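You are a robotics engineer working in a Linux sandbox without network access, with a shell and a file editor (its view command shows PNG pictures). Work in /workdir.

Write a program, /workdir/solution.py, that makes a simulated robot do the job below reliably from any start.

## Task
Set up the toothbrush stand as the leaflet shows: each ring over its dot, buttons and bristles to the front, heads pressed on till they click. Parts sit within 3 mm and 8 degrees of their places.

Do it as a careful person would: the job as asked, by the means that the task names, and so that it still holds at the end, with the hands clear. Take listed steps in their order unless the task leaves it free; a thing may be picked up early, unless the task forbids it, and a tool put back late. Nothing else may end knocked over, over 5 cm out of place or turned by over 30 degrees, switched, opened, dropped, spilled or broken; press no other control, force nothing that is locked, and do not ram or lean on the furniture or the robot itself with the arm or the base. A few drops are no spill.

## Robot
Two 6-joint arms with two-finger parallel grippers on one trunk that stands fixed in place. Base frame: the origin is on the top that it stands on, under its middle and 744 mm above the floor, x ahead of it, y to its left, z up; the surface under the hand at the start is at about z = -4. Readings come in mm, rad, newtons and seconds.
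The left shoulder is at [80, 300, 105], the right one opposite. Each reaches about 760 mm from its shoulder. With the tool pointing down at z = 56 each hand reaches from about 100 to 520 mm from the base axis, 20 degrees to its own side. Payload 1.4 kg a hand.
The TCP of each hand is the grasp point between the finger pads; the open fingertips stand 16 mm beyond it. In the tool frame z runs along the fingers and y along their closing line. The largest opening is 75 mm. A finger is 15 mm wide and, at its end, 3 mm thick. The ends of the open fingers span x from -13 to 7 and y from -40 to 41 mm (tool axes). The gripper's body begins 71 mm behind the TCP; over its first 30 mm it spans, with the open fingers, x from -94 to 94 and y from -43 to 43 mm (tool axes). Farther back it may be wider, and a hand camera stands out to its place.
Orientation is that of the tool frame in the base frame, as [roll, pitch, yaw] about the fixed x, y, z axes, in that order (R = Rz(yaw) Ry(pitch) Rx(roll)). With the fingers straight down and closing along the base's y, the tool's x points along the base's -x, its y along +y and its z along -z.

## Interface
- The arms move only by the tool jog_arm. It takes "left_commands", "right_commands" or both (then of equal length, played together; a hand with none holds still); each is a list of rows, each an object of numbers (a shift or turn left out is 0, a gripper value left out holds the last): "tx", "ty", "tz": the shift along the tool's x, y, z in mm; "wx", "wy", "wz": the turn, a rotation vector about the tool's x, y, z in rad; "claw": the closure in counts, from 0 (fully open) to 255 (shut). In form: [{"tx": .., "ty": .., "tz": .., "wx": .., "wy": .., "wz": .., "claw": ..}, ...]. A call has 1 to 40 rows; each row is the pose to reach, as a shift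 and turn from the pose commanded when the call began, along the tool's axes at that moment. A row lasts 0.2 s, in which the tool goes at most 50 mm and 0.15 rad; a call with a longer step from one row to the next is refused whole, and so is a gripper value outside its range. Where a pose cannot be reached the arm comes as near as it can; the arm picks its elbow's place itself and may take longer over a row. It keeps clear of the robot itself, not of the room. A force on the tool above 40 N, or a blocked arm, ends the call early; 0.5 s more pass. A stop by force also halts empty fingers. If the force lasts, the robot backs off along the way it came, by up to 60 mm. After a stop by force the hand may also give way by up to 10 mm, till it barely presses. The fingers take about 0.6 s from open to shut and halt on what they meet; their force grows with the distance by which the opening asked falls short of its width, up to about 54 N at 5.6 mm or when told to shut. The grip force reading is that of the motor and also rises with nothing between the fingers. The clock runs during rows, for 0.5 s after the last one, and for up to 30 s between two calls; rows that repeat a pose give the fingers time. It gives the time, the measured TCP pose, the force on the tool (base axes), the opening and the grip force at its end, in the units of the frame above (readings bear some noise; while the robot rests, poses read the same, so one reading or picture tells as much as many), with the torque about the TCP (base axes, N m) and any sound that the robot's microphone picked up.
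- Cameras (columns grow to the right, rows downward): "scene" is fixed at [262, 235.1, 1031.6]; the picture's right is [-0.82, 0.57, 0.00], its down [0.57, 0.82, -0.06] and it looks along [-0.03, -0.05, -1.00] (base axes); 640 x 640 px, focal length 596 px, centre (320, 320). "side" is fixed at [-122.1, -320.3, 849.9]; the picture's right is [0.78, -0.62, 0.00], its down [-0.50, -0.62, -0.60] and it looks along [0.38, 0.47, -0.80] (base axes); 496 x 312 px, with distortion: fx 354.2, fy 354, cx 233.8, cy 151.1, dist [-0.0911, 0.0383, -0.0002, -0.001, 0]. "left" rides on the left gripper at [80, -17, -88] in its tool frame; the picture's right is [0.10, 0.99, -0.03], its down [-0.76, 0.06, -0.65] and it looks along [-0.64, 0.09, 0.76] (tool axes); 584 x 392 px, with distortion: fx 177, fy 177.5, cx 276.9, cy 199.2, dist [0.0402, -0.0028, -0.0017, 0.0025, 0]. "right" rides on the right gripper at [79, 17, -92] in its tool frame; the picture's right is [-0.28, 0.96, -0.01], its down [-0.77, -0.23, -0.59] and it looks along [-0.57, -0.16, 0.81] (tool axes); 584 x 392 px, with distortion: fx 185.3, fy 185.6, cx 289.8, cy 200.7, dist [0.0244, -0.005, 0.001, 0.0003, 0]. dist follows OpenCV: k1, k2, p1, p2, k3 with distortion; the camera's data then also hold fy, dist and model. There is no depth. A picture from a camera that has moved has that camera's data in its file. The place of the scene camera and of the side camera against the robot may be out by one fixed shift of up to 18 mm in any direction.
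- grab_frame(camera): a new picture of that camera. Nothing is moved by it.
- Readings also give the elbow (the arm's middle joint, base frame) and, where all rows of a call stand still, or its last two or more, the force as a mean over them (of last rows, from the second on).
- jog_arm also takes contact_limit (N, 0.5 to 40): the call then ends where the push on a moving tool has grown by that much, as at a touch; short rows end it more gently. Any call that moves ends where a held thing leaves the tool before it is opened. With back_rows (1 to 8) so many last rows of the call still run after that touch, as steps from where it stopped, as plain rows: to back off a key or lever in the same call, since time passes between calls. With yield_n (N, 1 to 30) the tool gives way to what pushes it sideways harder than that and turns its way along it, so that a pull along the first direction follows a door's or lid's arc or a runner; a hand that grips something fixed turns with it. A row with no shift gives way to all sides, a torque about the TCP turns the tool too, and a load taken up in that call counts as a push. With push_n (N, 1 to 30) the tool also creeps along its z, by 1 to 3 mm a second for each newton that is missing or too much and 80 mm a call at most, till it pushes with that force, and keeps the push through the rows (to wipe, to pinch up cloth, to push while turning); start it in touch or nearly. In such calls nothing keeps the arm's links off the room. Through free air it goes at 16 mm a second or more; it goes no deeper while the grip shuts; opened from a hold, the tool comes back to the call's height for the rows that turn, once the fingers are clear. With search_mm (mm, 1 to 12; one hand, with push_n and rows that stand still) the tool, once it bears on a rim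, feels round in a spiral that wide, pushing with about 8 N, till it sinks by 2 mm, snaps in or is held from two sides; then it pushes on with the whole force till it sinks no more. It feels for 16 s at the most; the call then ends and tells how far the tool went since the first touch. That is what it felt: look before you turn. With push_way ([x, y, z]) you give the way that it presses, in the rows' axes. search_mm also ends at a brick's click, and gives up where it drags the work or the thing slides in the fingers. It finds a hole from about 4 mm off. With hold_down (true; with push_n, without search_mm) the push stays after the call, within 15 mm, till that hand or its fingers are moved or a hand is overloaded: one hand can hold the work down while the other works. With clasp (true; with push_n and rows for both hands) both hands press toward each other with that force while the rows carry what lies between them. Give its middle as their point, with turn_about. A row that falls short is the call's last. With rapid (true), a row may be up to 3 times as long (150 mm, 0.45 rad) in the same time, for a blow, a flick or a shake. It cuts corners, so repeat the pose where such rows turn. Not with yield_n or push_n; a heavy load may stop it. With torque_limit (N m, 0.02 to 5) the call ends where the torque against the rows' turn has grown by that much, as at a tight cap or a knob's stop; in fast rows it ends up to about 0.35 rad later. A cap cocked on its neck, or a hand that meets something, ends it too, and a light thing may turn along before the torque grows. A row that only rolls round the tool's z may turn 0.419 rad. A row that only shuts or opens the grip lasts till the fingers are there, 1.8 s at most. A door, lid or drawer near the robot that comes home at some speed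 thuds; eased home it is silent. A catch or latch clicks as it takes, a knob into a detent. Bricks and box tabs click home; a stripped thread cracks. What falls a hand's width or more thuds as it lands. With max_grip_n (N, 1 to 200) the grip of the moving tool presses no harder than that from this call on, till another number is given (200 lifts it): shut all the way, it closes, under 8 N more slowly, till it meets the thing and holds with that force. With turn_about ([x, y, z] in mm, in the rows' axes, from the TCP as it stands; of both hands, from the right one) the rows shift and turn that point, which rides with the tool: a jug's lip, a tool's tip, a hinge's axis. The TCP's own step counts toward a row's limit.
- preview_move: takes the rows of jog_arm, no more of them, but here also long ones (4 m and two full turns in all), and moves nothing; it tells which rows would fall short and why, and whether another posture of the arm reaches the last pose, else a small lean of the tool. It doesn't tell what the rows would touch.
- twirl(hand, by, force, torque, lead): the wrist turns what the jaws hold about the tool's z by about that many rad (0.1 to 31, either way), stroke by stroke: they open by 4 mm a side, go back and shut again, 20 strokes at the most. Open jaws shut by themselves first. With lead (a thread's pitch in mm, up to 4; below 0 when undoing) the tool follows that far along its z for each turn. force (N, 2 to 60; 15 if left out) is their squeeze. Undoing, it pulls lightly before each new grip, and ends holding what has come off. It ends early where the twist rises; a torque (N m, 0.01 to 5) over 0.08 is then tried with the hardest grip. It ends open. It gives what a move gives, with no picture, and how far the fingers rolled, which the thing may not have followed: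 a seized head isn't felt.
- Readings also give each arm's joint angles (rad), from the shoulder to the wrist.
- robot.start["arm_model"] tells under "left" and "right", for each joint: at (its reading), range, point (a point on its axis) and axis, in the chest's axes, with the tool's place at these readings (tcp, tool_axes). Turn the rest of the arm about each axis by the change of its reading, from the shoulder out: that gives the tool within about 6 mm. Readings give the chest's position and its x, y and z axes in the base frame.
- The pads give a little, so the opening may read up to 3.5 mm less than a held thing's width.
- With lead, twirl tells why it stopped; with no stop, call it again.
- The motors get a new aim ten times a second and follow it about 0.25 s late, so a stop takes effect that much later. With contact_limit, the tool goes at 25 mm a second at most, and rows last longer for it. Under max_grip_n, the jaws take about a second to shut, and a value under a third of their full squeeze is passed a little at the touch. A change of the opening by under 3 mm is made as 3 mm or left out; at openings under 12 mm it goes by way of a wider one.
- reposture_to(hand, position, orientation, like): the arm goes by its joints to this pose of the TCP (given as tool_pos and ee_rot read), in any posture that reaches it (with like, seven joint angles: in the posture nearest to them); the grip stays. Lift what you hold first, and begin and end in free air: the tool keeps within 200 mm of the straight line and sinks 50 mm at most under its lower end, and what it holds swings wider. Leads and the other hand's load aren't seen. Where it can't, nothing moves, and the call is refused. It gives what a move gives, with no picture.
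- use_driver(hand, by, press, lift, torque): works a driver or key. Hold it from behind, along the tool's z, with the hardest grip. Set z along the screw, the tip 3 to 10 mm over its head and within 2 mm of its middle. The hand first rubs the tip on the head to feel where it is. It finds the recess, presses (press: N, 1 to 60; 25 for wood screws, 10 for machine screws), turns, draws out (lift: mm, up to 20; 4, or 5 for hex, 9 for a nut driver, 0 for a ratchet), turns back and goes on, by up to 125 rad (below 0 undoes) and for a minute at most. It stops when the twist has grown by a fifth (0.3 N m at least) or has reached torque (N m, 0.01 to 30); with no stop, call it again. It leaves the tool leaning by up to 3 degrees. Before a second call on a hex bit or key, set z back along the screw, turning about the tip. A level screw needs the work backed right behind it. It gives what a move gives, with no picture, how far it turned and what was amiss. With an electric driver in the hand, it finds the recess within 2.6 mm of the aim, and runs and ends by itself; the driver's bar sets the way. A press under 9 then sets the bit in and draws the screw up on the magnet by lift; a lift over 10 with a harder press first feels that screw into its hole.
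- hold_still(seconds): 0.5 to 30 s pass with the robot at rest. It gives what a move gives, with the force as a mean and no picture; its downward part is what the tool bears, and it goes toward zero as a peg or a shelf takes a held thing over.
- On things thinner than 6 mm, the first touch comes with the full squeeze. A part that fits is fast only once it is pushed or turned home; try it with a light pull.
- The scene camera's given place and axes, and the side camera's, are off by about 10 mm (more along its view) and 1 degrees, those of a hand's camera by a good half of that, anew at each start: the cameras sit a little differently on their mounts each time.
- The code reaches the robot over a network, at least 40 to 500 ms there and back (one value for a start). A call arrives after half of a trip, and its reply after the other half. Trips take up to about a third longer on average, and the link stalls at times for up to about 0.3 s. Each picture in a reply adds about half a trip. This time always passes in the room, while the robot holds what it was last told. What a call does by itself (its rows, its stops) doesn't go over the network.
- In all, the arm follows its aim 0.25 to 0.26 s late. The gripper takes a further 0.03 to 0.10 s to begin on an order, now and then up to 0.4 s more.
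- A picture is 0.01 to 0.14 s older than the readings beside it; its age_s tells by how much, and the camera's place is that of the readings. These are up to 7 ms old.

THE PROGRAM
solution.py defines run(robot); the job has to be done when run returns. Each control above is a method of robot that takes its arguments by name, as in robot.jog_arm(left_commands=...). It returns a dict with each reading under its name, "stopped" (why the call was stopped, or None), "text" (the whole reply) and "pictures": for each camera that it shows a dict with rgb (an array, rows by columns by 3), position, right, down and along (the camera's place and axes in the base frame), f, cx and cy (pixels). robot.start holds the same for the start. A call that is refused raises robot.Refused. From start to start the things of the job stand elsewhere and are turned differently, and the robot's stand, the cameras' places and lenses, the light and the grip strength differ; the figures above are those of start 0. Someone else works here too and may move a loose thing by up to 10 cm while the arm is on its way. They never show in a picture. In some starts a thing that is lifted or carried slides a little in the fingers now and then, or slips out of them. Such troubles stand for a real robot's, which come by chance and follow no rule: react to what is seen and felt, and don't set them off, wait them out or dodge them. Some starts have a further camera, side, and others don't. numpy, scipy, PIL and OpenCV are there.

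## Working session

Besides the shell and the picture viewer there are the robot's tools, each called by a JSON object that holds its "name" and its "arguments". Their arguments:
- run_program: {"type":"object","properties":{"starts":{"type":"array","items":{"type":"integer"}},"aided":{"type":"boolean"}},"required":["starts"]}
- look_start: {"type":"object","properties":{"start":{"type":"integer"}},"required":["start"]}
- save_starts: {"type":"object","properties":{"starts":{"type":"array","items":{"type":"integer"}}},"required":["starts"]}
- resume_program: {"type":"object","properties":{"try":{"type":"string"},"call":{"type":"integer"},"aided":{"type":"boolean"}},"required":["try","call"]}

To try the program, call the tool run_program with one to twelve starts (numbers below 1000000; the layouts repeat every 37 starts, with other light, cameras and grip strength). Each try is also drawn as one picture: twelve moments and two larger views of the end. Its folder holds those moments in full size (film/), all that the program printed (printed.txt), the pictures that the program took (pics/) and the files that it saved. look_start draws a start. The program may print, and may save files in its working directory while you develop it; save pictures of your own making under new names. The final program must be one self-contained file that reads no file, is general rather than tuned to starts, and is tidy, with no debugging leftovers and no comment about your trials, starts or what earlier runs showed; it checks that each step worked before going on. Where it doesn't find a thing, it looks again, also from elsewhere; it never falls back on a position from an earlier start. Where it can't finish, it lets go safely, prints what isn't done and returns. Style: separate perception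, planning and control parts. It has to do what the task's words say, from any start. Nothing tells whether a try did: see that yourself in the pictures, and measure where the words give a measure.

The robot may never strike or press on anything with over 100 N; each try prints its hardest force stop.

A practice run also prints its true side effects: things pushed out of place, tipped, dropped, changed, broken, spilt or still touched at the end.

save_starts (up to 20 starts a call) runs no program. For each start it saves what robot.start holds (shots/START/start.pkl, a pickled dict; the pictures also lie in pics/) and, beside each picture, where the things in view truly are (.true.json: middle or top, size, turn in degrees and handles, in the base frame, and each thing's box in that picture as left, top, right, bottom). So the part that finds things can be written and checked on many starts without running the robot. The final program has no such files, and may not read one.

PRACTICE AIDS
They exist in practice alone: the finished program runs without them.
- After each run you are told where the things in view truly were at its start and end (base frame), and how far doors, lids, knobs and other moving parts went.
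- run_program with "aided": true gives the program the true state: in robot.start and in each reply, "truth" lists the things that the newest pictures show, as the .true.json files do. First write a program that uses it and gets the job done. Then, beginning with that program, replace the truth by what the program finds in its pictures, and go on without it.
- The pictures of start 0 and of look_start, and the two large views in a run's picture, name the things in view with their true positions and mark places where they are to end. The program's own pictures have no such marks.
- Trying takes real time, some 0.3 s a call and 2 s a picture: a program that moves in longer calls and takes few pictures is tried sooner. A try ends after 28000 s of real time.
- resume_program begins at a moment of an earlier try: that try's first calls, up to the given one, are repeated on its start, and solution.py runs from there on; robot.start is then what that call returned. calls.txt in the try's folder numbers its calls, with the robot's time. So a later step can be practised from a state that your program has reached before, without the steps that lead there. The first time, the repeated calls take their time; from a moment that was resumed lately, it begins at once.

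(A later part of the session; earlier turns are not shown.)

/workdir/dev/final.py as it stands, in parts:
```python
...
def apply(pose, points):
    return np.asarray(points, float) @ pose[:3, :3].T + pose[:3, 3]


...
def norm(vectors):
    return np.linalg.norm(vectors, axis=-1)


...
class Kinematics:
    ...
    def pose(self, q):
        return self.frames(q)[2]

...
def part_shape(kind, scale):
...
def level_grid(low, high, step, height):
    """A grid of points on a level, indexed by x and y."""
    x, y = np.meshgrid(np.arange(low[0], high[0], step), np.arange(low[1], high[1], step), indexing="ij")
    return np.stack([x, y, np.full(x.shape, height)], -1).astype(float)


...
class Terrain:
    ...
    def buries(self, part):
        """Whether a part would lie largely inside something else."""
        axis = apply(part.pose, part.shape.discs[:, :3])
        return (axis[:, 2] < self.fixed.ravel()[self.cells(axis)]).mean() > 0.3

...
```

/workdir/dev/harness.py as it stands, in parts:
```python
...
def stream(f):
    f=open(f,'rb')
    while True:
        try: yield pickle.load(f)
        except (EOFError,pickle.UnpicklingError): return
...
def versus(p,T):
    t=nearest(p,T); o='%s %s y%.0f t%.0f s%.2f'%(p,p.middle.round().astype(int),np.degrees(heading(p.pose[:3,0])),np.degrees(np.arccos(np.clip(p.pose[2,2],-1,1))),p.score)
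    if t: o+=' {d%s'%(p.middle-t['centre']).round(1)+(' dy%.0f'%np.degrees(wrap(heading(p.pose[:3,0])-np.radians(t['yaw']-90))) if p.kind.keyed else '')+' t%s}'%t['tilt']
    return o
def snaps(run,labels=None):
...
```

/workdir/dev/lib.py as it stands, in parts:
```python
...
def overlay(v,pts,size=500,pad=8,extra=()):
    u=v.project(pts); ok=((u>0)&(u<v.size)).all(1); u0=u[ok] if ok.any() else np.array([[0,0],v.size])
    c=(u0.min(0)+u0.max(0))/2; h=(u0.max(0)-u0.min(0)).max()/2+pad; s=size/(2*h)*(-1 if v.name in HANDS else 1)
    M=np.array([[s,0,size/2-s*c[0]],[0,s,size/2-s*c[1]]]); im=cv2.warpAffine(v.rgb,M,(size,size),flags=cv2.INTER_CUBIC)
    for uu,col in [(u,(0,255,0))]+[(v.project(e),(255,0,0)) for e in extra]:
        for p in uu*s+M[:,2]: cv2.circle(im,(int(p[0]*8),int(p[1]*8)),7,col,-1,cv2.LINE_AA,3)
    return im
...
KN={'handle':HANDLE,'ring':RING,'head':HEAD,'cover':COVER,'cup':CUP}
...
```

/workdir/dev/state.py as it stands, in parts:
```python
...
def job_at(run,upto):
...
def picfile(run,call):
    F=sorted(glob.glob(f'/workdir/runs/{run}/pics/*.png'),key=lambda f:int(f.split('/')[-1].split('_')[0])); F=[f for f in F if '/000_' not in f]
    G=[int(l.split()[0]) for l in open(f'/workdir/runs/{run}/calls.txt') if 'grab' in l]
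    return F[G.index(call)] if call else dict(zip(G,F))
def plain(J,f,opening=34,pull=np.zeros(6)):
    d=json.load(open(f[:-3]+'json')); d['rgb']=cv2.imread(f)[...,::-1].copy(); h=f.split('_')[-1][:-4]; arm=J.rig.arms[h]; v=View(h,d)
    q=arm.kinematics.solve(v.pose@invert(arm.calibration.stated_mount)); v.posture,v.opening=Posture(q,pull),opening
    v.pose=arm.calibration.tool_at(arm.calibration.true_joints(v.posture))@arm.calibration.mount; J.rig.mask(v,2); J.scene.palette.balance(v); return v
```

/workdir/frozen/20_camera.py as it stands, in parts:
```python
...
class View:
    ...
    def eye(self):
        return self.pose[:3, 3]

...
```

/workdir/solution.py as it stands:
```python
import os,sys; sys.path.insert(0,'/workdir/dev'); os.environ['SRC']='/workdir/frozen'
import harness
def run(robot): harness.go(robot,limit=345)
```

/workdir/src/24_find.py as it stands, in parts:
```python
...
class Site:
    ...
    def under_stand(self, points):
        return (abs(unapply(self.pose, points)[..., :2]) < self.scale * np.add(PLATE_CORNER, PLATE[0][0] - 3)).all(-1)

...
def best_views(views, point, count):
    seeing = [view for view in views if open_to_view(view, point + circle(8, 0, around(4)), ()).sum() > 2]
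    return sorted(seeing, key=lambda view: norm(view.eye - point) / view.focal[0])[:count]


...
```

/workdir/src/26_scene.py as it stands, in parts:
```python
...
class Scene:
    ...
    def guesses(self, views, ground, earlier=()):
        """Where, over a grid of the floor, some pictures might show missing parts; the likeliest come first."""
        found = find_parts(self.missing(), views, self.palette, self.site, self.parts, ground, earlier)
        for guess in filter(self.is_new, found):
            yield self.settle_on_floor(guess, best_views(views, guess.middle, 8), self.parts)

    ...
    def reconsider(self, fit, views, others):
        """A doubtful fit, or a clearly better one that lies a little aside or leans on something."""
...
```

View /workdir/pics/a.png

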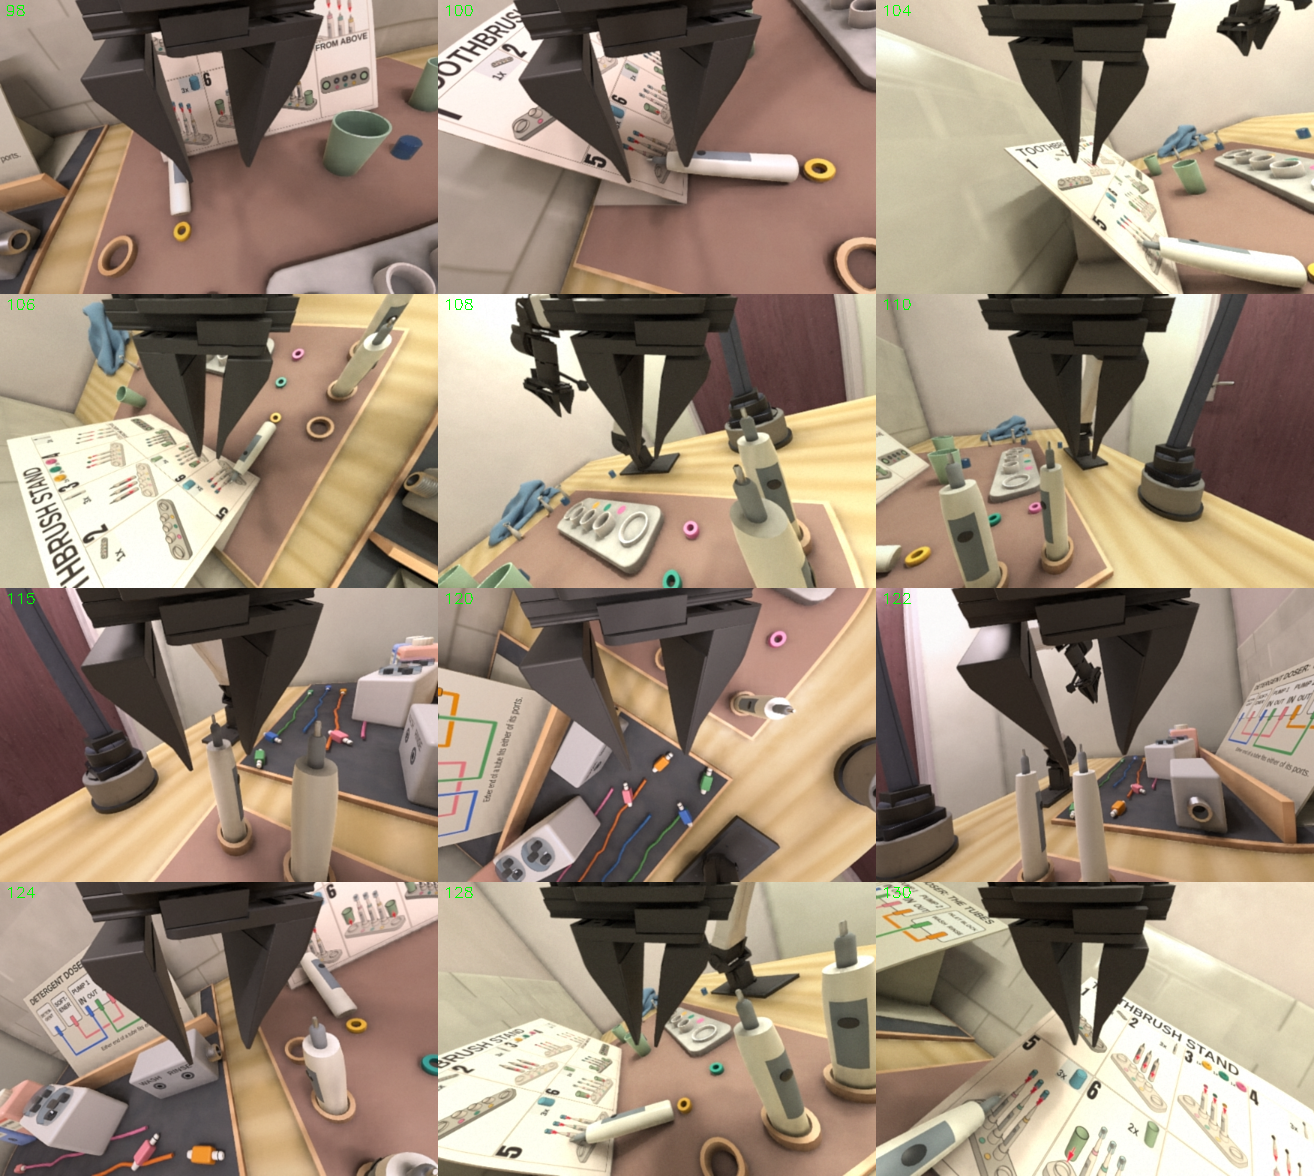

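```bash
cd /workdir/dev && sed -n 1,40p ../runs/037_start60/log.txt | cut -c1-150 | sed -n '2,30p'; cat > u12.py <<'EOF'
from state import *
J=job_at('037_start60',79); S=J.scene; R='033_start60'; P=picfile(R,0); sc=J.scout
h=min((p for p in S.parts if p.kind is HANDLE),key=lambda p:norm(p.middle-[363,23,72])); S.parts.remove(h)
op=lambda f:40 if 'right' in f else 14
V={n:plain(J,P[n],op(P[n])) for n in (98,100,104,106,128,130,132,134,136,139,141,208,210,212,214,351,353,355,357)}
for ns,spot in(((98,100),(363,-10)),((98,100,104,106),(363,-10)),((128,130,132,134),(440,-50)),((208,210,212,214),(440,-50)),((351,353,355,357),(440,-50))):
    views=[V[n] for n in ns]; spot=np.array(spot); t=time.time()
    G=list(S.guesses(views,level_grid(spot-150,spot+150,2.5,0),sc.overview)); print(ns,time.time()-t)
    for g in G:
        r=S.reconsider(g,best_views(views,g.middle,4),S.parts); print('  ',versus(g,[]),J.rig.terrain.buries(g),'->',versus(r,[]),r.pose[:3,2],round(r.support,2),round(r.seen,2))
EOF
python u12.py
```

```text
76 calibration 1075 5487 0.22 [1.02 0.47 0.43 0.59 1.42 1.17]
76 survey 
    teal ring [300 -76   4] y0 t0 s0.97 {d[-1.5  0.3  0.5] t0} 
    mint cup [ 481 -475   37] y0 t0 s0.88 {d[-2.8  0.7  0.9] t0} 
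    blue cover [ 403 -354   12] y0 t0 s0.85 {d[-1.8  0.9 -0.9] t0} 
    yellow ring [371 -50   5] y0 t0 s0.91 {d[-1.3 -0.1  0.6] t0} 
    mint cup [ 409 -273   37] y0 t0 s0.86 {d[-1.9  0.3  0.9] t0} 
    white handle [362  23  73] y-139 t0 s0.79 {d[-0.8  0.5  0.7] dy-0 t0} 
    white handle [292  22  72] y93 t0 s0.75 {d[-1.4 -0.   0.4] dy-1 t0} 
    pink ring [239 -73   5] y0 t0 s0.76 {d[-0.7  1.3  0.9] t0} 
    white handle [221  21  72] y25 t0 s0.71 {d[-0.5  1.   0.4] dy-2 t0} 
    blue cover [ 248 -542   13] y0 t0 s0.54 {d[-2.3  2.4  0.3] t0} 
    white head [ 379 -579   34] y141 t0 s0.56 {d[-1.3 -3.   0.1] dy27 t0} 
    white head [ 232 -570   35] y134 t0 s0.53 {d[-1.3  1.3  0.9] dy-21 t0} 
    blue cover [ 107 -439    5] y0 t0 s0.51 {d[1.  3.5 0.6] t0} 
    white head [ 287 -594   35] y141 t0 s0.54 {d[-0.6 -0.3  1.4] dy-43 t0}
82 examine white handle [362  23  73] y-139 t0 s0.79 {d[-0.8  0.5  0.7] dy-0 t0}
82    found white handle [364  24  71] y-140 t0 s0.72 {d[ 0.7  1.4 -1.1] dy-1 t0}
82 plan white handle (right) right 1.03 True
85 watch
85 PRINT white handle (right): the white handle seems to have been moved
92 examine white handle [221  21  72] y25 t0 s0.71 {d[-0.5  1.   0.4] dy-2 t0}
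92    found white handle [222  22  73] y30 t0 s0.66 {d[0.1 1.9 0.7] dy3 t0}
96 examine white handle [292  22  72] y93 t0 s0.75 {d[-1.4 -0.   0.4] dy-1 t0}
96    found white handle [291  22  72] y95 t0 s0.64 {d[-2.1 -0.4 -0.5] dy1 t0}
100 examine white handle [363  24  71] y-140 t0 s0.79 {d[ 0.3  1.1 -0.5] dy-1 t0}
100    found white handle [363  24  71] y-140 t0 s0.71 {d[ 0.5  0.9 -0.6] dy-1 t0}
100 plan white handle (right) right 0.95 True
105 watch
(98, 100) 3.854597568511963
   white handle [ 505 -134   13] y-16 t90 s0.49 True -> white handle [ 505 -134   13] y-16 t90 s0.49 [ 0. -1.  0.] 0.74 0.42
   white handle [458 -63  13] y83 t91 s0.51 False -> white handle [458 -63  13] y83 t91 s0.51 [ 0.97 -0.24 -0.01] 0.56 0.83
   white handle [ 509 -105   71] y2 t0 s0.27 False -> white handle [ 509 -105   71] y2 t0 s0.27 [0. 0. 1.] 0.45 1.0
   white handle [489 -43  13] y100 t91 s0.17 True -> white handle [442 -58  16] y-119 t101 s0.43 [-0.98  0.12 -0.19] 0.54 0.8
   white handle [541 -32  13] y103 t90 s0.20 True -> white handle [541 -32  13] y103 t90 s0.20 [-0.98 -0.22  0.  ] 0.35 1.0
   white handle [507 -51  72] y85 t0 s0.15 False -> white handle [514 -43  73] y169 t0 s0.21 [0. 0. 1.] 0.39 0.72
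   white handle [441 -79  72] y0 t0 s0.00 False -> white handle [441 -79  72] y0 t0 s0.00 [0. 0. 1.] 0.0 0.0
   white handle [ 447 -113   72] y-59 t0 s0.07 False -> white handle [463 -78 104] y-50 t13 s0.48 [-0.21 -0.08  0.97] 0.6 0.41
   white handle [398  16  72] y-84 t0 s0.00 False -> white handle [407 -22  68] y-151 t27 s0.31 [0.13 0.44 0.89] 0.4 1.0
   white handle [398  16  72] y-84 t0 s0.00 False -> white handle [407 -22  68] y-151 t27 s0.31 [0.13 0.44 0.89] 0.4 1.0
   white handle [342  57  72] y14 t0 s0.00 False -> white handle [340  24  98] y6 t9 s0.21 [0.14 0.05 0.99] 0.37 0.39
   white handle [409 -45  72] y-65 t0 s0.00 False -> white handle [391 -78 103] y-163 t17 s0.20 [-0.01 -0.3   0.96] 0.37 0.77
(98, 100, 104, 106) 6.233508825302124
   white handle [240  19  72] y12 t0 s0.39 False -> white handle [209  21  72] y26 t0 s0.54 [0. 0. 1.] 0.75 0.36
   white handle [458 -62  13] y-103 t90 s0.26 False -> white handle [459 -64  13] y-104 t90 s0.29 [ 0.97 -0.24  0.  ] 0.41 1.0
   white handle [453 -46  12] y92 t88 s0.22 False -> white handle [453 -46  12] y92 t88 s0.22 [-1.   -0.06  0.04] 0.39 1.0
   white handle [453 -46  12] y92 t88 s0.22 False -> white handle [453 -46  12] y92 t88 s0.22 [-1.   -0.06  0.04] 0.39 1.0
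   white handle [ 496 -117   73] y-85 t0 s0.23 False -> white handle [ 496 -117   73] y-85 t0 s0.23 [0. 0. 1.] 0.4 1.0
   white handle [ 502 -175   72] y-137 t0 s0.23 False -> white handle [ 502 -183   71] y-138 t0 s0.30 [0. 0. 1.] 0.45 1.0
   white handle [495 -75  72] y-150 t0 s0.19 False -> white handle [485 -50  93] y-140 t8 s0.35 [-0.04  0.13  0.99] 0.49 1.0
   white handle [519 -32  72] y-136 t0 s0.18 True -> white handle [495 -27  75] y-103 t10 s0.44 [-0.15  0.07  0.99] 0.53 1.0
   white handle [507 -67  72] y-105 t0 s0.14 False -> white handle [494 -26  78] y-104 t11 s0.41 [-0.16  0.08  0.98] 0.52 1.0
   white handle [334  34  72] y65 t0 s0.04 False -> white handle [334  34  72] y65 t0 s0.04 [0. 0. 1.] 0.25 1.0
   white handle [411 -77  71] y-150 t0 s0.00 False -> white handle [411 -42  94] y-139 t9 s0.17 [ 0.15 -0.04  0.99] 0.33 1.0
   white handle [301 153  13] y80 t90 s0.00 True -> white handle [301 153  13] y80 t90 s0.00 [ 0.98 -0.18  0.  ] 0.0 0.0
   white handle [240  43  13] y102 t90 s0.18 False -> white handle [221  46  13] y-91 t90 s0.28 [-1.   -0.01 -0.  ] 0.57 0.59
(128, 130, 132, 134) 5.143308877944946
   white handle [453 -64  14] y-99 t90 s0.28 False -> white handle [430 -53  27] y-122 t109 s0.53 [-0.94  0.03 -0.33] 0.73 0.85
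   white handle [ 539 -203   73] y-112 t0 s0.20 True -> white handle [ 505 -202   73] y-117 t0 s0.30 [0. 0. 1.] 0.43 0.86
   white handle [ 504 -161   72] y-113 t0 s0.20 False -> white handle [ 504 -161   72] y-113 t0 s0.20 [0. 0. 1.] 0.37 0.87
   white handle [297  63  72] y121 t0 s0.21 False -> white handle [287  54  73] y140 t0 s0.26 [0. 0. 1.] 0.4 0.79
   white handle [375  38  72] y-130 t0 s0.11 False -> white handle [375  38  72] y-130 t0 s0.11 [0. 0. 1.] 0.29 0.69
   white handle [298  47  13] y-97 t90 s0.25 False -> white handle [298  47  13] y-97 t90 s0.25 [ 0.99 -0.12  0.  ] 0.42 0.37
   white handle [ 346 -188   13] y48 t90 s0.00 False -> white handle [ 346 -188   13] y48 t90 s0.00 [ 0.74 -0.67  0.  ] 0.0 0.0
   white handle [294  61  72] y116 t0 s0.00 False -> white handle [280  53  72] y122 t0 s0.10 [0. 0. 1.] 0.28 0.63
   white handle [508 -30  73] y4 t0 s0.08 False -> white handle [504 -31  73] y9 t0 s0.13 [0. 0. 1.] 0.3 1.0
   white handle [400 -94  72] y-130 t0 s0.00 False -> white handle [418 -51  72] y-112 t0 s0.12 [0. 0. 1.] 0.3 1.0
(208, 210, 212, 214) 6.156802654266357
   white handle [ 542 -193   13] y-42 t91 s0.30 True -> white handle [ 542 -193   13] y-42 t91 s0.30 [-0.73 -0.69 -0.01] 0.47 1.0
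   white handle [598  27  13] y-90 t91 s0.14 False -> white handle [588  24  13] y-115 t91 s0.26 [ 0.99  0.15 -0.02] 0.4 1.0
   white handle [309 -23  13] y119 t90 s0.00 False -> white handle [309 -23  13] y119 t90 s0.00 [0.88 0.48 0.  ] 0.0 0.0
   white handle [354 -36  13] y168 t90 s0.00 False -> white handle [354 -36  13] y168 t90 s0.00 [0.21 0.98 0.  ] 0.0 0.0
   white handle [494 -54  73] y4 t0 s0.22 False -> white handle [494 -54  73] y4 t0 s0.22 [0. 0. 1.] 0.38 1.0
   white handle [382 -28  73] y99 t0 s0.14 False -> white handle [376 -33  72] y89 t0 s0.28 [0. 0. 1.] 0.4 0.41
   white handle [511 -70  71] y5 t0 s0.16 False -> white handle [511 -70  71] y5 t0 s0.16 [0. 0. 1.] 0.32 1.0
   white handle [437 -52  72] y146 t0 s0.13 False -> white handle [437 -52  72] y146 t0 s0.13 [0. 0. 1.] 0.32 1.0
   white handle [ 507 -113   72] y4 t0 s0.15 False -> white handle [ 507 -113   72] y4 t0 s0.15 [0. 0. 1.] 0.33 0.97
   white handle [561   4  72] y4 t0 s0.13 True -> white handle [561   4  72] y4 t0 s0.13 [0. 0. 1.] 0.3 0.71
   white handle [585 -15  71] y-19 t0 s0.07 True -> white handle [585 -15  71] y-19 t0 s0.07 [0. 0. 1.] 0.27 1.0
   white handle [ 561 -206   71] y4 t0 s0.00 True -> white handle [ 555 -237   71] y5 t0 s0.15 [0. 0. 1.] 0.34 0.64
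(351, 353, 355, 357) 7.571304798126221
   white handle [ 598 -225   13] y31 t90 s0.00 True -> white handle [ 598 -225   13] y31 t90 s0.00 [ 0.51 -0.86  0.  ] 0.0 0.0
   white handle [435 -45  13] y-77 t88 s0.21 False -> white handle [460 -53  33] y-117 t71 s0.56 [ 0.95 -0.03  0.32] 0.74 1.0
   white handle [ 568 -186   13] y-78 t91 s0.27 True -> white handle [ 568 -186   13] y-78 t91 s0.27 [ 0.98  0.21 -0.01] 0.41 0.64
   white handle [327 -26  13] y166 t90 s0.00 False -> white handle [327 -26  13] y166 t90 s0.00 [0.25 0.97 0.  ] 0.0 0.0
   white handle [ 510 -149   14] y163 t90 s0.27 True -> white handle [ 510 -149   14] y163 t90 s0.27 [-0.26 -0.97 -0.  ] 0.41 1.0
   white handle [ 514 -162   14] y19 t90 s0.25 True -> white handle [ 514 -162   14] y19 t90 s0.25 [-0.32  0.95  0.  ] 0.39 1.0
   white handle [511 -60  72] y-123 t0 s0.13 False -> white handle [510 -61  71] y-129 t0 s0.19 [0. 0. 1.] 0.35 0.78
   white handle [475 -36  15] y-76 t91 s0.23 True -> white handle [431 -52  28] y-116 t107 s0.49 [-0.95  0.03 -0.3 ] 0.54 0.85
   white handle [ 563 -167   71] y-102 t0 s0.19 True -> white handle [ 574 -170   72] y4 t0 s0.33 [0. 0. 1.] 0.51 0.65
   white handle [542 -68  73] y5 t0 s0.00 True -> white handle [534 -79  74] y-30 t0 s0.08 [0. 0. 1.] 0.27 0.76
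   white handle [ 561 -142   14] y72 t90 s0.10 True -> white handle [ 561 -142   14] y72 t91 s0.16 [-0.96  0.29 -0.01] 0.3 1.0
   white handle [ 520 -157   71] y-114 t0 s0.13 True -> white handle [ 505 -194   72] y1 t0 s0.24 [0. 0. 1.] 0.45 0.17
   white handle [ 578 -152   73] y-54 t0 s0.10 True -> white handle [ 564 -170   72] y4 t0 s0.26 [0. 0. 1.] 0.45 0.64
   white handle [395  45  73] y27 t0 s0.00 False -> white handle [384  12 114] y-80 t20 s0.19 [0.3  0.15 0.94] 0.37 0.66
   white handle [507 -25  73] y5 t0 s0.12 False -> white handle [507 -25  73] y5 t0 s0.12 [0. 0. 1.] 0.29 0.94
   white handle [ 511 -102   72] y5 t0 s0.00 False -> white handle [ 498 -122   88] y-30 t19 s0.15 [0.01 0.32 0.95] 0.33 0.82
```

```bash
cd /workdir/dev && cat > u13.py <<'EOF'
from harness import *
lib.debug=lambda *a:None
cases=[]
for f in sorted(glob.glob('/workdir/runs/0[23]*/snaps.pkl')):
    run=f.split('/')[-2]; seen={}
    try:
      for e in stream(f):
        if e['label']!='search': continue
        for t in e['truth']:
            k=t['name'].split()[-1]
            if k not in KN: continue
            c=np.array(t['centre'])
            if any(p.kind.name==k and norm(apply(p.pose,part_shape(p.kind,e['site'].scale).middle)-c)<12 for p in e['parts']): continue
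            key=(k,*np.round(c/10))
            seen.setdefault(key,[t,bool(e['site'].under_stand(c)),round(t['foot_top_z'][0]-e['site'].pose[2,3]),[]])[3].append(e['n'])
    except Exception as x: print(run,x)
    for key,(t,on,z,ns) in seen.items(): cases.append((run,key[0],t['centre'],t['tilt'],on,z,ns))
pickle.dump(cases,open('cache/cases.pkl','wb'))
import collections; print(collections.Counter(c[1] for c in cases))
for c in cases:
    if c[4] or 8<c[3]%90<78 or len(c[6])>3: print(c[0],c[1],np.int32(c[2]),c[3:6],c[6][0],len(c[6]))
EOF
python u13.py; cd ../runs; grep -ah "PRINT" 03[0-2]_*/log.txt | grep -c "held thing left"; cat 029_*/printed.txt 033_*/printed.txt | grep -c "held thing left"
```

```text
Counter({'cup': 30, 'head': 30, 'handle': 29, 'ring': 28, 'cover': 24})
021_start2 handle [290 310  11] (91, False, -10) 290 26
021_start2 ring [332 253   4] (0, False, -2) 290 26
021_start2 ring [278 291   4] (0, False, -2) 290 25
021_start4 handle [276 454  10] (91, False, -15) 287 57
021_start4 handle [353 345  79] (15, False, -3) 287 6
021_start4 handle [353 353  79] (15, False, -2) 871 1
021_start4 handle [382 266  25] (99, False, -10) 871 1
021_start4 handle [347 358  79] (16, False, -3) 902 1
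021_start4 handle [345 358  79] (16, False, -3) 950 5
021_start4 handle [364 313  74] (34, False, -3) 1045 11
021_start4 handle [278  57  96] (0, True, 15) 1084 28
021_start4 handle [391 304  25] (100, False, -10) 1356 33
021_start4 cup [249 -57  61] (0, True, 16) 1423 1
021_start4 cup [ 247 -100   45] (114, False, -11) 1443 10
021_start4 cup [261 -38  57] (65, True, 1) 1518 6
021_start4 cup [286 174  61] (0, True, 16) 1597 1
021_start4 handle [244  69 109] (23, True, 30) 1657 1
021_start4 cup [218 179  44] (113, False, -12) 1657 3
021_start4 handle [123 -52  99] (21, False, 19) 1726 1
021_start4 cup [48 55 21] (86, False, -21) 1726 5
021_start4 handle [137 -53  95] (13, False, 13) 1768 1
021_start4 cover [ 11 -56  12] (0, False, -9) 2124 7
021_start4 handle [133 -30  94] (5, False, 13) 2124 7
021_start4 cup [ 41 -69  22] (86, False, -25) 2124 7
021_start9 handle [180  97  17] (107, False, -25) 196 7
021_start9 handle [381 463  11] (94, False, -15) 282 5
024_start7 head [238 155 201] (14, True, 156) 383 3
025_start4 handle [287 121  56] (74, True, 15) 209 32
025_start7 cup [148 221  38] (104, False, -12) 914 44
026_start4 head [299 -99  15] (92, False, -6) 369 8
027_start11 ring [221 187  31] (26, True, 14) 423 1
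027_start11 head [335 -56  21] (107, False, -6) 591 2
027_start14 head [247  42  38] (87, True, 20) 584 62
027_start14 cover [229  77  35] (89, True, 13) 1226 1
027_start7 head [212 -22  23] (71, False, -4) 541 1
027_start8 handle [333 199  23] (104, False, -17) 136 1
027_start8 handle [251  58  14] (91, False, -9) 1003 4
027_start8 ring [200  36  12] (90, False, -4) 1003 4
027_start8 cup [ 457 -310   42] (51, False, -9) 1120 1
027_start8 handle [255  52  14] (91, False, -6) 1215 5
027_start8 ring [202  32  13] (90, False, -3) 1215 5
028_start18 cup [239 494  16] (86, False, -19) 810 22
030_start63 head [ 314 -180    6] (100, False, -12) 471 1
13
8
```

```bash
cd /workdir/dev && sed -n 1,75p ../src/20_camera.py; cat > u14.py <<'EOF'
from state import *
C=[]
want={'025_start4':('handle',(287,121,56)),'027_start14':('head',(247,42,38)),'021_start4':('handle',(364,313,74)),'026_start4':('head',(299,-99,15)),'021_start9':('handle',(180,97,17)),'027_start7':('head',(212,-22,23)),'027_start11':('head',(335,-56,21)),'027_start8':('handle',(251,58,14))}
for run,(k,c) in want.items():
    m=0
    for label,n,V,S,p,T in snaps(run,'search'):
        t=[t for t in T if t['name'].endswith(k) and norm(np.array(t['centre'])-c)<6]
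        if t and len([v for v in best_views(V[-4:],np.array(c),4) if norm(v.eye-c)<300])>=2 and m<4:
            S.parts=[p for p in S.parts if norm(p.middle-c)>25]
            C.append((run,n,k,t[0],V,S)); m+=1
J=job_at('037_start60',79); S=J.scene; P=picfile('033_start60',0)
h=min((p for p in S.parts if p.kind is HANDLE),key=lambda p:norm(p.middle-[363,23,72])); S.parts.remove(h)
for ns in((98,100),(98,100,104,106),(128,130,132,134),(208,210,212,214),(351,353,355,357)):
    C.append(('033_60',ns[-1],'handle',dict(centre=[459,-53,34],tilt=71),[plain(J,P[n],40 if 'right' in P[n] else 14) for n in ns],S))
pickle.dump(C,open('cache/rods.pkl','wb')); print([(c[0],c[1],len(c[4])) for c in C])
ims=[]
for run,n,k,t,V,S in C:
    if run in('025_start4','027_start14','026_start4'):
        c=np.array(t['centre'])
        for v in best_views(V,c,2): ims.append(overlay(v,c+(70 if k=='handle' else 45)*np.vstack([np.eye(3),-np.eye(3)]),250,0))
while len(ims)%6: ims.append(0*ims[0])
cv2.imwrite('/workdir/pics/a.png',np.vstack([np.hstack(ims[i:i+6]) for i in range(0,len(ims),6)])[...,::-1])
EOF
python u14.py
```

```text
# ======================================================================================
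# Perception: cameras and their calibration
# ======================================================================================

class View:
    """A picture with the lens and the pose of the camera that took it."""

    KEPT_READY = 12

    def __init__(self, name, picture):
        self.name = name
        self.rgb = np.ascontiguousarray(picture["rgb"], dtype=np.uint8)
        self.focal = np.array([picture["f"], picture.get("fy", picture["f"])], float)
        self.centre = np.array([picture["cx"], picture["cy"]], float) - 0.5
        self.distortion = np.array(picture.get("dist", np.zeros(5)), float)
        axes = np.array([picture["right"], picture["down"], picture["along"]]).T
        self.pose = make_pose(Rotation.from_matrix(axes).as_matrix(), picture["position"])
        self.size = np.array(self.rgb.shape[1::-1])
        self.blocked = np.zeros(self.rgb.shape[:2], bool)
        self.posture = self.tool = self.opening = self.white = None
        self.doubt = 0.6

    @property
    def eye(self):
        return self.pose[:3, 3]

    def project(self, points):
        local = unapply(self.pose, points)
        flat = local[..., :2] / np.maximum(local[..., 2:], 1e-3)
        widest = 0.65 * norm(self.size / self.focal)
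        flat = flat * np.minimum(1, widest / np.maximum(norm(flat), 1e-9))[..., None]
        x, y = flat[..., 0], flat[..., 1]
        k1, k2, p1, p2, k3 = self.distortion
        r = x * x + y * y
        gain = 1 + r * (k1 + r * (k2 + r * k3))
        bent = np.stack([x * gain + 2 * p1 * x * y + p2 * (r + 2 * x * x),
                         y * gain + p1 * (r + 2 * y * y) + 2 * p2 * x * y], -1)
        return bent * self.focal + self.centre

    def straighten(self, pixels):
        """Pixels as coordinates on the undistorted plane at unit depth."""
        bent = (np.asarray(pixels, float).reshape(-1, 1, 2) - self.centre) / self.focal
        stop = (cv2.TERM_CRITERIA_COUNT, 20, 0)
        return cv2.undistortPointsIter(bent, np.eye(3), self.distortion, None, None, stop)[:, 0]

    def rays(self, pixels):
        flat = self.straighten(pixels)
        return unit(np.c_[flat, np.ones(len(flat))]) @ self.pose[:3, :3].T

    def shows(self, pixels, margin=2):
        """Which pixels lie inside the picture and clear of the robot."""
        inside = ((pixels >= margin) & (pixels <= self.size - 1 - margin)).all(-1)
        return inside & ~self.lookup(self.blocked, pixels)

    def lookup(self, image, pixels):
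        index = np.clip(np.rint(pixels), 0, self.size - 1).astype(int)
        return image[index[..., 1], index[..., 0]]

    @staticmethod
    def sample(image, pixels, method=cv2.INTER_CUBIC):
        """Values between pixels, for a two-dimensional array of places."""
        return cv2.remap(image, pixels.astype(np.float32), None, method, borderMode=cv2.BORDER_REPLICATE)

    @property
    @functools.lru_cache(KEPT_READY)
    def levels(self):
        """The picture with its shadows stretched, for finding edges."""
        return cv2.LUT(self.rgb, 22 * np.sqrt(np.arange(256, dtype=np.float32) + 12))

    @functools.lru_cache(KEPT_READY)
    def tints_against(self, white):
        return tint(cv2.GaussianBlur(self.rgb, (0, 0), 0.6)) - np.float32(white)

[('025_start4', 209, 2), ('025_start4', 297, 6), ('025_start4', 336, 8), ('025_start4', 502, 4), ('027_start14', 584, 2), ('027_start14', 596, 4), ('027_start14', 600, 6), ('027_start14', 691, 2), ('021_start9', 196, 2), ('021_start9', 209, 4), ('027_start7', 541, 2), ('027_start11', 597, 4), ('027_start8', 1003, 2), ('027_start8', 1007, 4), ('033_60', 100, 2), ('033_60', 106, 4), ('033_60', 134, 4), ('033_60', 214, 4), ('033_60', 357, 4)]
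```

View /workdir/pics/a.png

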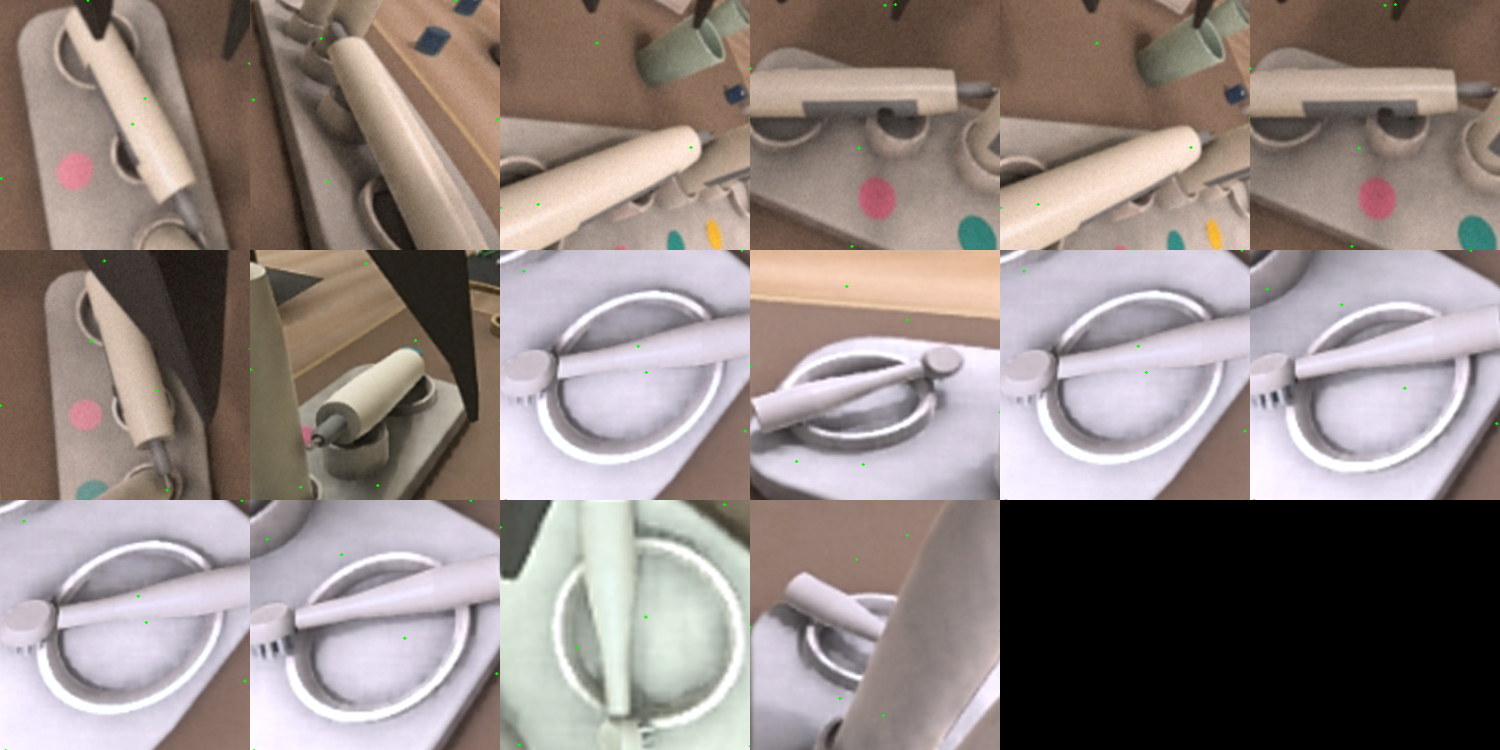

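```bash
cd /workdir && ls && ls dev | head -80 && wc -l src/*.py && python dev/build.py
```

```text
dev
frozen
pics
runs
shots
solution.py
src
start0
__pycache__
ba.py
ba_005_start0.pkl
ba_005_start2.pkl
build.py
cache
cal_005_start0.pkl
cal_005_start2.pkl
collect.py
cols.pkl
common.py
drops.py
ed.py
ev.sh
exp1.py
final.py
fiterr.py
fits.pkl
freeze.sh
geo0.py
harness.py
kin.py
lib.py
mem.py
o0.txt
o1.txt
probe.py
probe2.py
show.py
solution_029.py
solution_033.py
state.py
stub.py
t1.py
t10.py
t100.py
t101.py
t102.py
t103.py
t104.py
t105.py
t106.py
t107.py
t108.py
t109.py
t11.py
t110.py
t111.py
t112.py
t113.py
t114.py
t115.py
t116.py
t117.py
t118.py
t119.py
t12.py
t120.py
t13.py
t14.py
t15.py
t16.py
t17.py
t18.py
t19.py
t2.py
t20.py
t21.py
t22.py
t23.py
t24.py
t25.py
t26.py
t27.py
t28.py
t29.py
t3.py
t30.py
t31.py
t32.py
   213 src/00_base.py
   155 src/05_things.py
    87 src/10_robot_shape.py
   278 src/20_camera.py
    86 src/21_colour.py
    93 src/22_edges.py
   411 src/24_find.py
   209 src/26_scene.py
   210 src/30_plan.py
   278 src/32_grips.py
   263 src/50_arm.py
   237 src/60_scout.py
   218 src/65_porter.py
   173 src/70_job.py
  2911 total
unused []
undefined []
lines 2886 long []
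```

```bash
cd /workdir && cat src/60_scout.py
```

```text
# ======================================================================================
# Control: looking around
# ======================================================================================

class Scout:
    """Moves the cameras about and keeps the scene up to date."""

    LOWEST = 90.0

    def __init__(self, rig):
        self.rig = rig
        self.scene = None
        self.overview = []
        self.suspects, self.cleared, self.lost = [], [], []

    def tour(self, hand, postures):
        arm = self.rig.arm = self.rig.arms[hand]
        views = []
        for joints in postures:
            arm.follow([joints], stride=45)
            views.append(self.rig.look())
            self.rig.mask(views[-1], 12)
        arm.follow([READY], stride=45)
        return views

    def calibrate(self):
        rig = self.rig
        landmarks = calibrate_arms(self.overview, {hand: arm.calibration for hand, arm in rig.arms.items()})
        for arm in rig.arms.values():
            arm.shape = ArmShape(arm.kinematics, arm.calibration.mount)
        for view in self.overview:
            view.doubt = 0.25
            rig.mask(view, 2)
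        return landmarks

    def find_site(self):
        """Starts the scene afresh if the overview shows the stand."""
        palette = Palette(self.overview, {hand: arm.shape for hand, arm in self.rig.arms.items()})
        for view in self.overview:
            palette.balance(view)
        site = find_stand(self.overview, palette)
        if site:
            find_board(self.overview, palette, site)
            self.scene = Scene(site, palette)
            self.rig.terrain = Terrain(self.scene)

    def survey(self):
        """Looks at the whole work place from high up, calibrates the arms on it and finds the things."""
        rig = self.rig
        for spread in (1.0, 0.8, 0.6):
            for hand in HANDS:
                self.overview += self.tour(hand, (READY + spread * (TOUR - READY)) * MIRRORS[hand])
            self.calibrate()
            self.find_site()
            if self.scene:
                break
        else:
            raise Trouble("the stand is not in sight")
        for hand, arm in rig.arms.items():
            postures = SIDE_TOUR * MIRRORS[hand]
            useful = self.scene.site.inside_board(arm.calibration.tool_at(postures)[:, :3, 3]) > -150
            self.overview += self.tour(hand, postures[useful & (rig.reach(arm).clearance(postures) > 16)])
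        landmarks = self.calibrate()
        self.find_site()
        scene = self.scene
        doubtful = scene.discover(self.overview)
        motion = scene.levelling(self.overview)
        for thing in self.overview + scene.parts + doubtful:
            thing.pose = motion @ thing.pose
        for arm in rig.arms.values():
            arm.calibration.levelling = motion
        scene.refit(self.overview)
        scene.parts += filter(scene.is_new, doubtful)
        scene.map_clutter(self.overview, apply(motion, landmarks))
        rig.terrain = Terrain(scene)
        for guess in filter(rig.terrain.buries, doubtful):
            scene.forget(guess)
        debug("survey", self.overview, scene, *scene.parts)
        rig.choose_berths()

    def glance(self):
        view = self.rig.look()
        self.scene.palette.balance(view)
        self.rig.track_held()
        return view

    def look_at(self, target, size, wanted, earlier, distance=110.0):
        """A picture of a ball around a target, from near a wanted direction but not from those of earlier ones."""
        def liking(offsets):
            directions = unit(offsets)
            repeats = sum(np.maximum(directions @ unit(view.eye - target) - 0.6, 0) for view in earlier)
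            return 1.5 * abs(np.log(norm(offsets) / distance)) + 2 * (1 - directions @ wanted) + 4 * repeats

        rig, choices = self.rig, []
        for hand, arm in rig.arms.items():
            cost, joints = rig.reach(arm).viewpoint(arm.lens(), arm.true_joints, target, size, liking, self.LOWEST)
            choices.append((cost + 0.5 * (arm is not rig.arm), hand, joints))
        cost, hand, joints = min(choices, key=lambda choice: choice[0])
        if joints is None:
            raise Trouble("no camera can get a clear view")
        rig.use(hand)
        rig.travel(joints)
        return self.glance()

    def look_around(self, target, size, directions, earlier=(), distance=110.0):
        views = []
        for wanted in directions:
            views.append(self.look_at(target, size, unit(wanted), [*earlier, *views], distance))
        return views

    def close_ups(self, part, earlier=()):
        """Two pictures of a part from different sides, chosen to show which way it faces."""
        target, size, directions = part.middle, part.shape.middle[2] + 8, [UP, UP]
        if part.kind is HANDLE:
            target, size, directions = apply(part.pose, 95 * UP), 55, [part.pose[:3, 0] * [1, 1, 0] + 0.6 * UP] * 2
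        elif part.kind is HEAD:
            target, size = apply(part.pose, 50 * UP), 32
        elif part.kind is COVER and part.lying:
            directions = [0.7 * UP + end * part.pose[:3, 2] for end in (1, -1)]
        return self.look_around(target, size, directions, earlier, 150 if part.kind is CUP else 110)

    def examine(self, part, fit, least=Scene.LIKELY):
        """Fits a part to close-ups, with more of them in doubt. A part that they do not show counts as lost."""
        views, others = [], self.scene.others(part)
        neighbours = [other for other in others
                      if (other.kind is part.kind or other not in self.scene.on_stand()) and not other.overlaps(part)]
        for last in (False, True):
            views += self.close_ups(part, views)
            debug("examine", views, self.scene, part)
            fresh = self.scene.refine(fit(views), views, others)
            debug("   found", fresh)
            plain = last or fresh.score > Scene.SURE - 0.05 and self.scene.agreed(fresh, views, others)
            if plain and fresh.score > least and not any(map(fresh.overlaps, neighbours)):
                return fresh
        self.lose(part)
        raise Trouble(f"the {part} is not where it should be")

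    def study(self, part, least=Scene.LIKELY):
        """Looks closely at a loose part."""
        fresh = self.examine(part, lambda views: self.scene.settle_on_floor(part, views, self.scene.parts), least)
        shift = part.middle - fresh.middle
        part.pose = shifted(fresh.pose, 0.3 * shift * (norm(shift) < 3))

    def inspect(self, part, seat, least=Scene.LIKELY):
        """Looks closely at a part that was put in a seat, and returns how well it shows."""
        fresh = self.examine(part, lambda views: self.scene.fit_at_seat(part, seat, views), least)
        part.pose = fresh.pose
        return fresh.score

    def lose(self, part):
        self.scene.forget(part)
        self.lost.append(part)

    def suspect(self, view):
        """Notes the loose parts that a picture does not show in their places."""
        settled = self.suspects + self.cleared + self.scene.on_stand()
        self.suspects += [part for part in self.scene.out_of_place(view) if part not in settled]

    def watch(self):
        """Checks, from where the hand is, that no loose part has been moved."""
        view = self.glance()
        debug("watch", [view], self.scene)
        self.suspect(view)
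        if self.suspects:
            raise Trouble(f"the {self.suspects[0]} seems to have been moved")

    def study_suspects(self):
        while self.suspects:
            self.cleared.append(self.suspects.pop())
            if self.cleared[-1] in self.scene.parts:
                with contextlib.suppress(Trouble):
                    self.study(self.cleared[-1])

    def catch_up(self):
        """Looks after the parts that seem to have moved, and for those that were lost."""
        self.study_suspects()
        while self.lost:
            part = self.lost.pop()
            self.search((part.kind, part.colour), part.middle, 250)

    def confirm(self, guesses, least):
        """Takes the best of some guesses for parts, where close-ups bear them out; returns the weaker ones."""
        guesses = sorted(guesses, key=lambda guess: -guess.score)
        strong = [guess for guess in guesses if guess.score > least]
        for guess in itertools.islice(filter(self.scene.is_new, strong), 5):
            debug("   guess", guess)
            self.scene.parts.append(guess)
            try:
                self.study(guess, Scene.SURE)
            except Trouble:
                self.scene.forget(guess)
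                self.lost = [part for part in self.lost if part is not guess]
        return guesses[len(strong):]

    def scan(self, spot, earlier):
        """Adds two pictures of a spot to some earlier ones; returns the latest, and the guesses that they allow."""
        scene = self.scene
        views = earlier[-6:] + self.look_around(spot, 70, [UP] * 2, earlier[-2:], 190)
        self.suspect(views[-1])
        self.study_suspects()
        debug("search", views, scene, spot.round())
        guesses = scene.guesses(views, level_grid(spot[:2] - 150, spot[:2] + 150, 2.5, 0), self.overview)
        return views, [scene.reconsider(guess, best_views(views, guess.middle, 4), scene.parts)
                       for guess in guesses if guess.score > 0.12 and not self.rig.terrain.buries(guess)]

    def search(self, sort, near, radius):
        """Looks ever farther around a point, until no part of some sort is missing."""
        site, views, doubtful = self.scene.site, [], []
        offsets = level_grid((-960, -960), (961, 961), 160, 0).reshape(-1, 3)
        spots = near + np.array(sorted(offsets[norm(offsets) < radius], key=norm))
        spots[:, 2] = site.floor(spots) + 10
        spots = spots[site.in_work_area(spots) & (spots[:, 0] > -60) & (spots[:, 0] < 620)]
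        for spot in [*spots[:1], *spots]:
            if sort not in self.scene.missing():
                return
            with contextlib.suppress(Trouble):
                views, guesses = self.scan(spot, views)
                doubtful += self.confirm(guesses, Scene.SURE + 0.12)
        self.confirm(doubtful, Scene.LIKELY + 0.1)

    def locate_stand(self):
        """Finds out whether the stand has moved."""
        scene, site = self.scene, self.scene.site
        views = self.look_around(site.spot(40 * UP)[:3, 3], 100, [UP] * 4, distance=260)
        debug("stand", views, scene)
        fit = scene.fit_stand(views, site.pose[:3, 3], doubt=5)
        found = find_stand(views, scene.palette) if fit.support < 0.5 else None
        if found:
            scene.move_stand(found.pose)
            fit = scene.fit_stand(views, site.pose[:3, 3], doubt=5)
        debug("   stand", fit.support, (fit.pose @ site.pose - site.pose)[:3, 3])
        if fit.support >= 0.5:
            scene.move_stand(fit.pose @ site.pose)
        self.rig.terrain = Terrain(scene)
        self.cleared.append(site)
```

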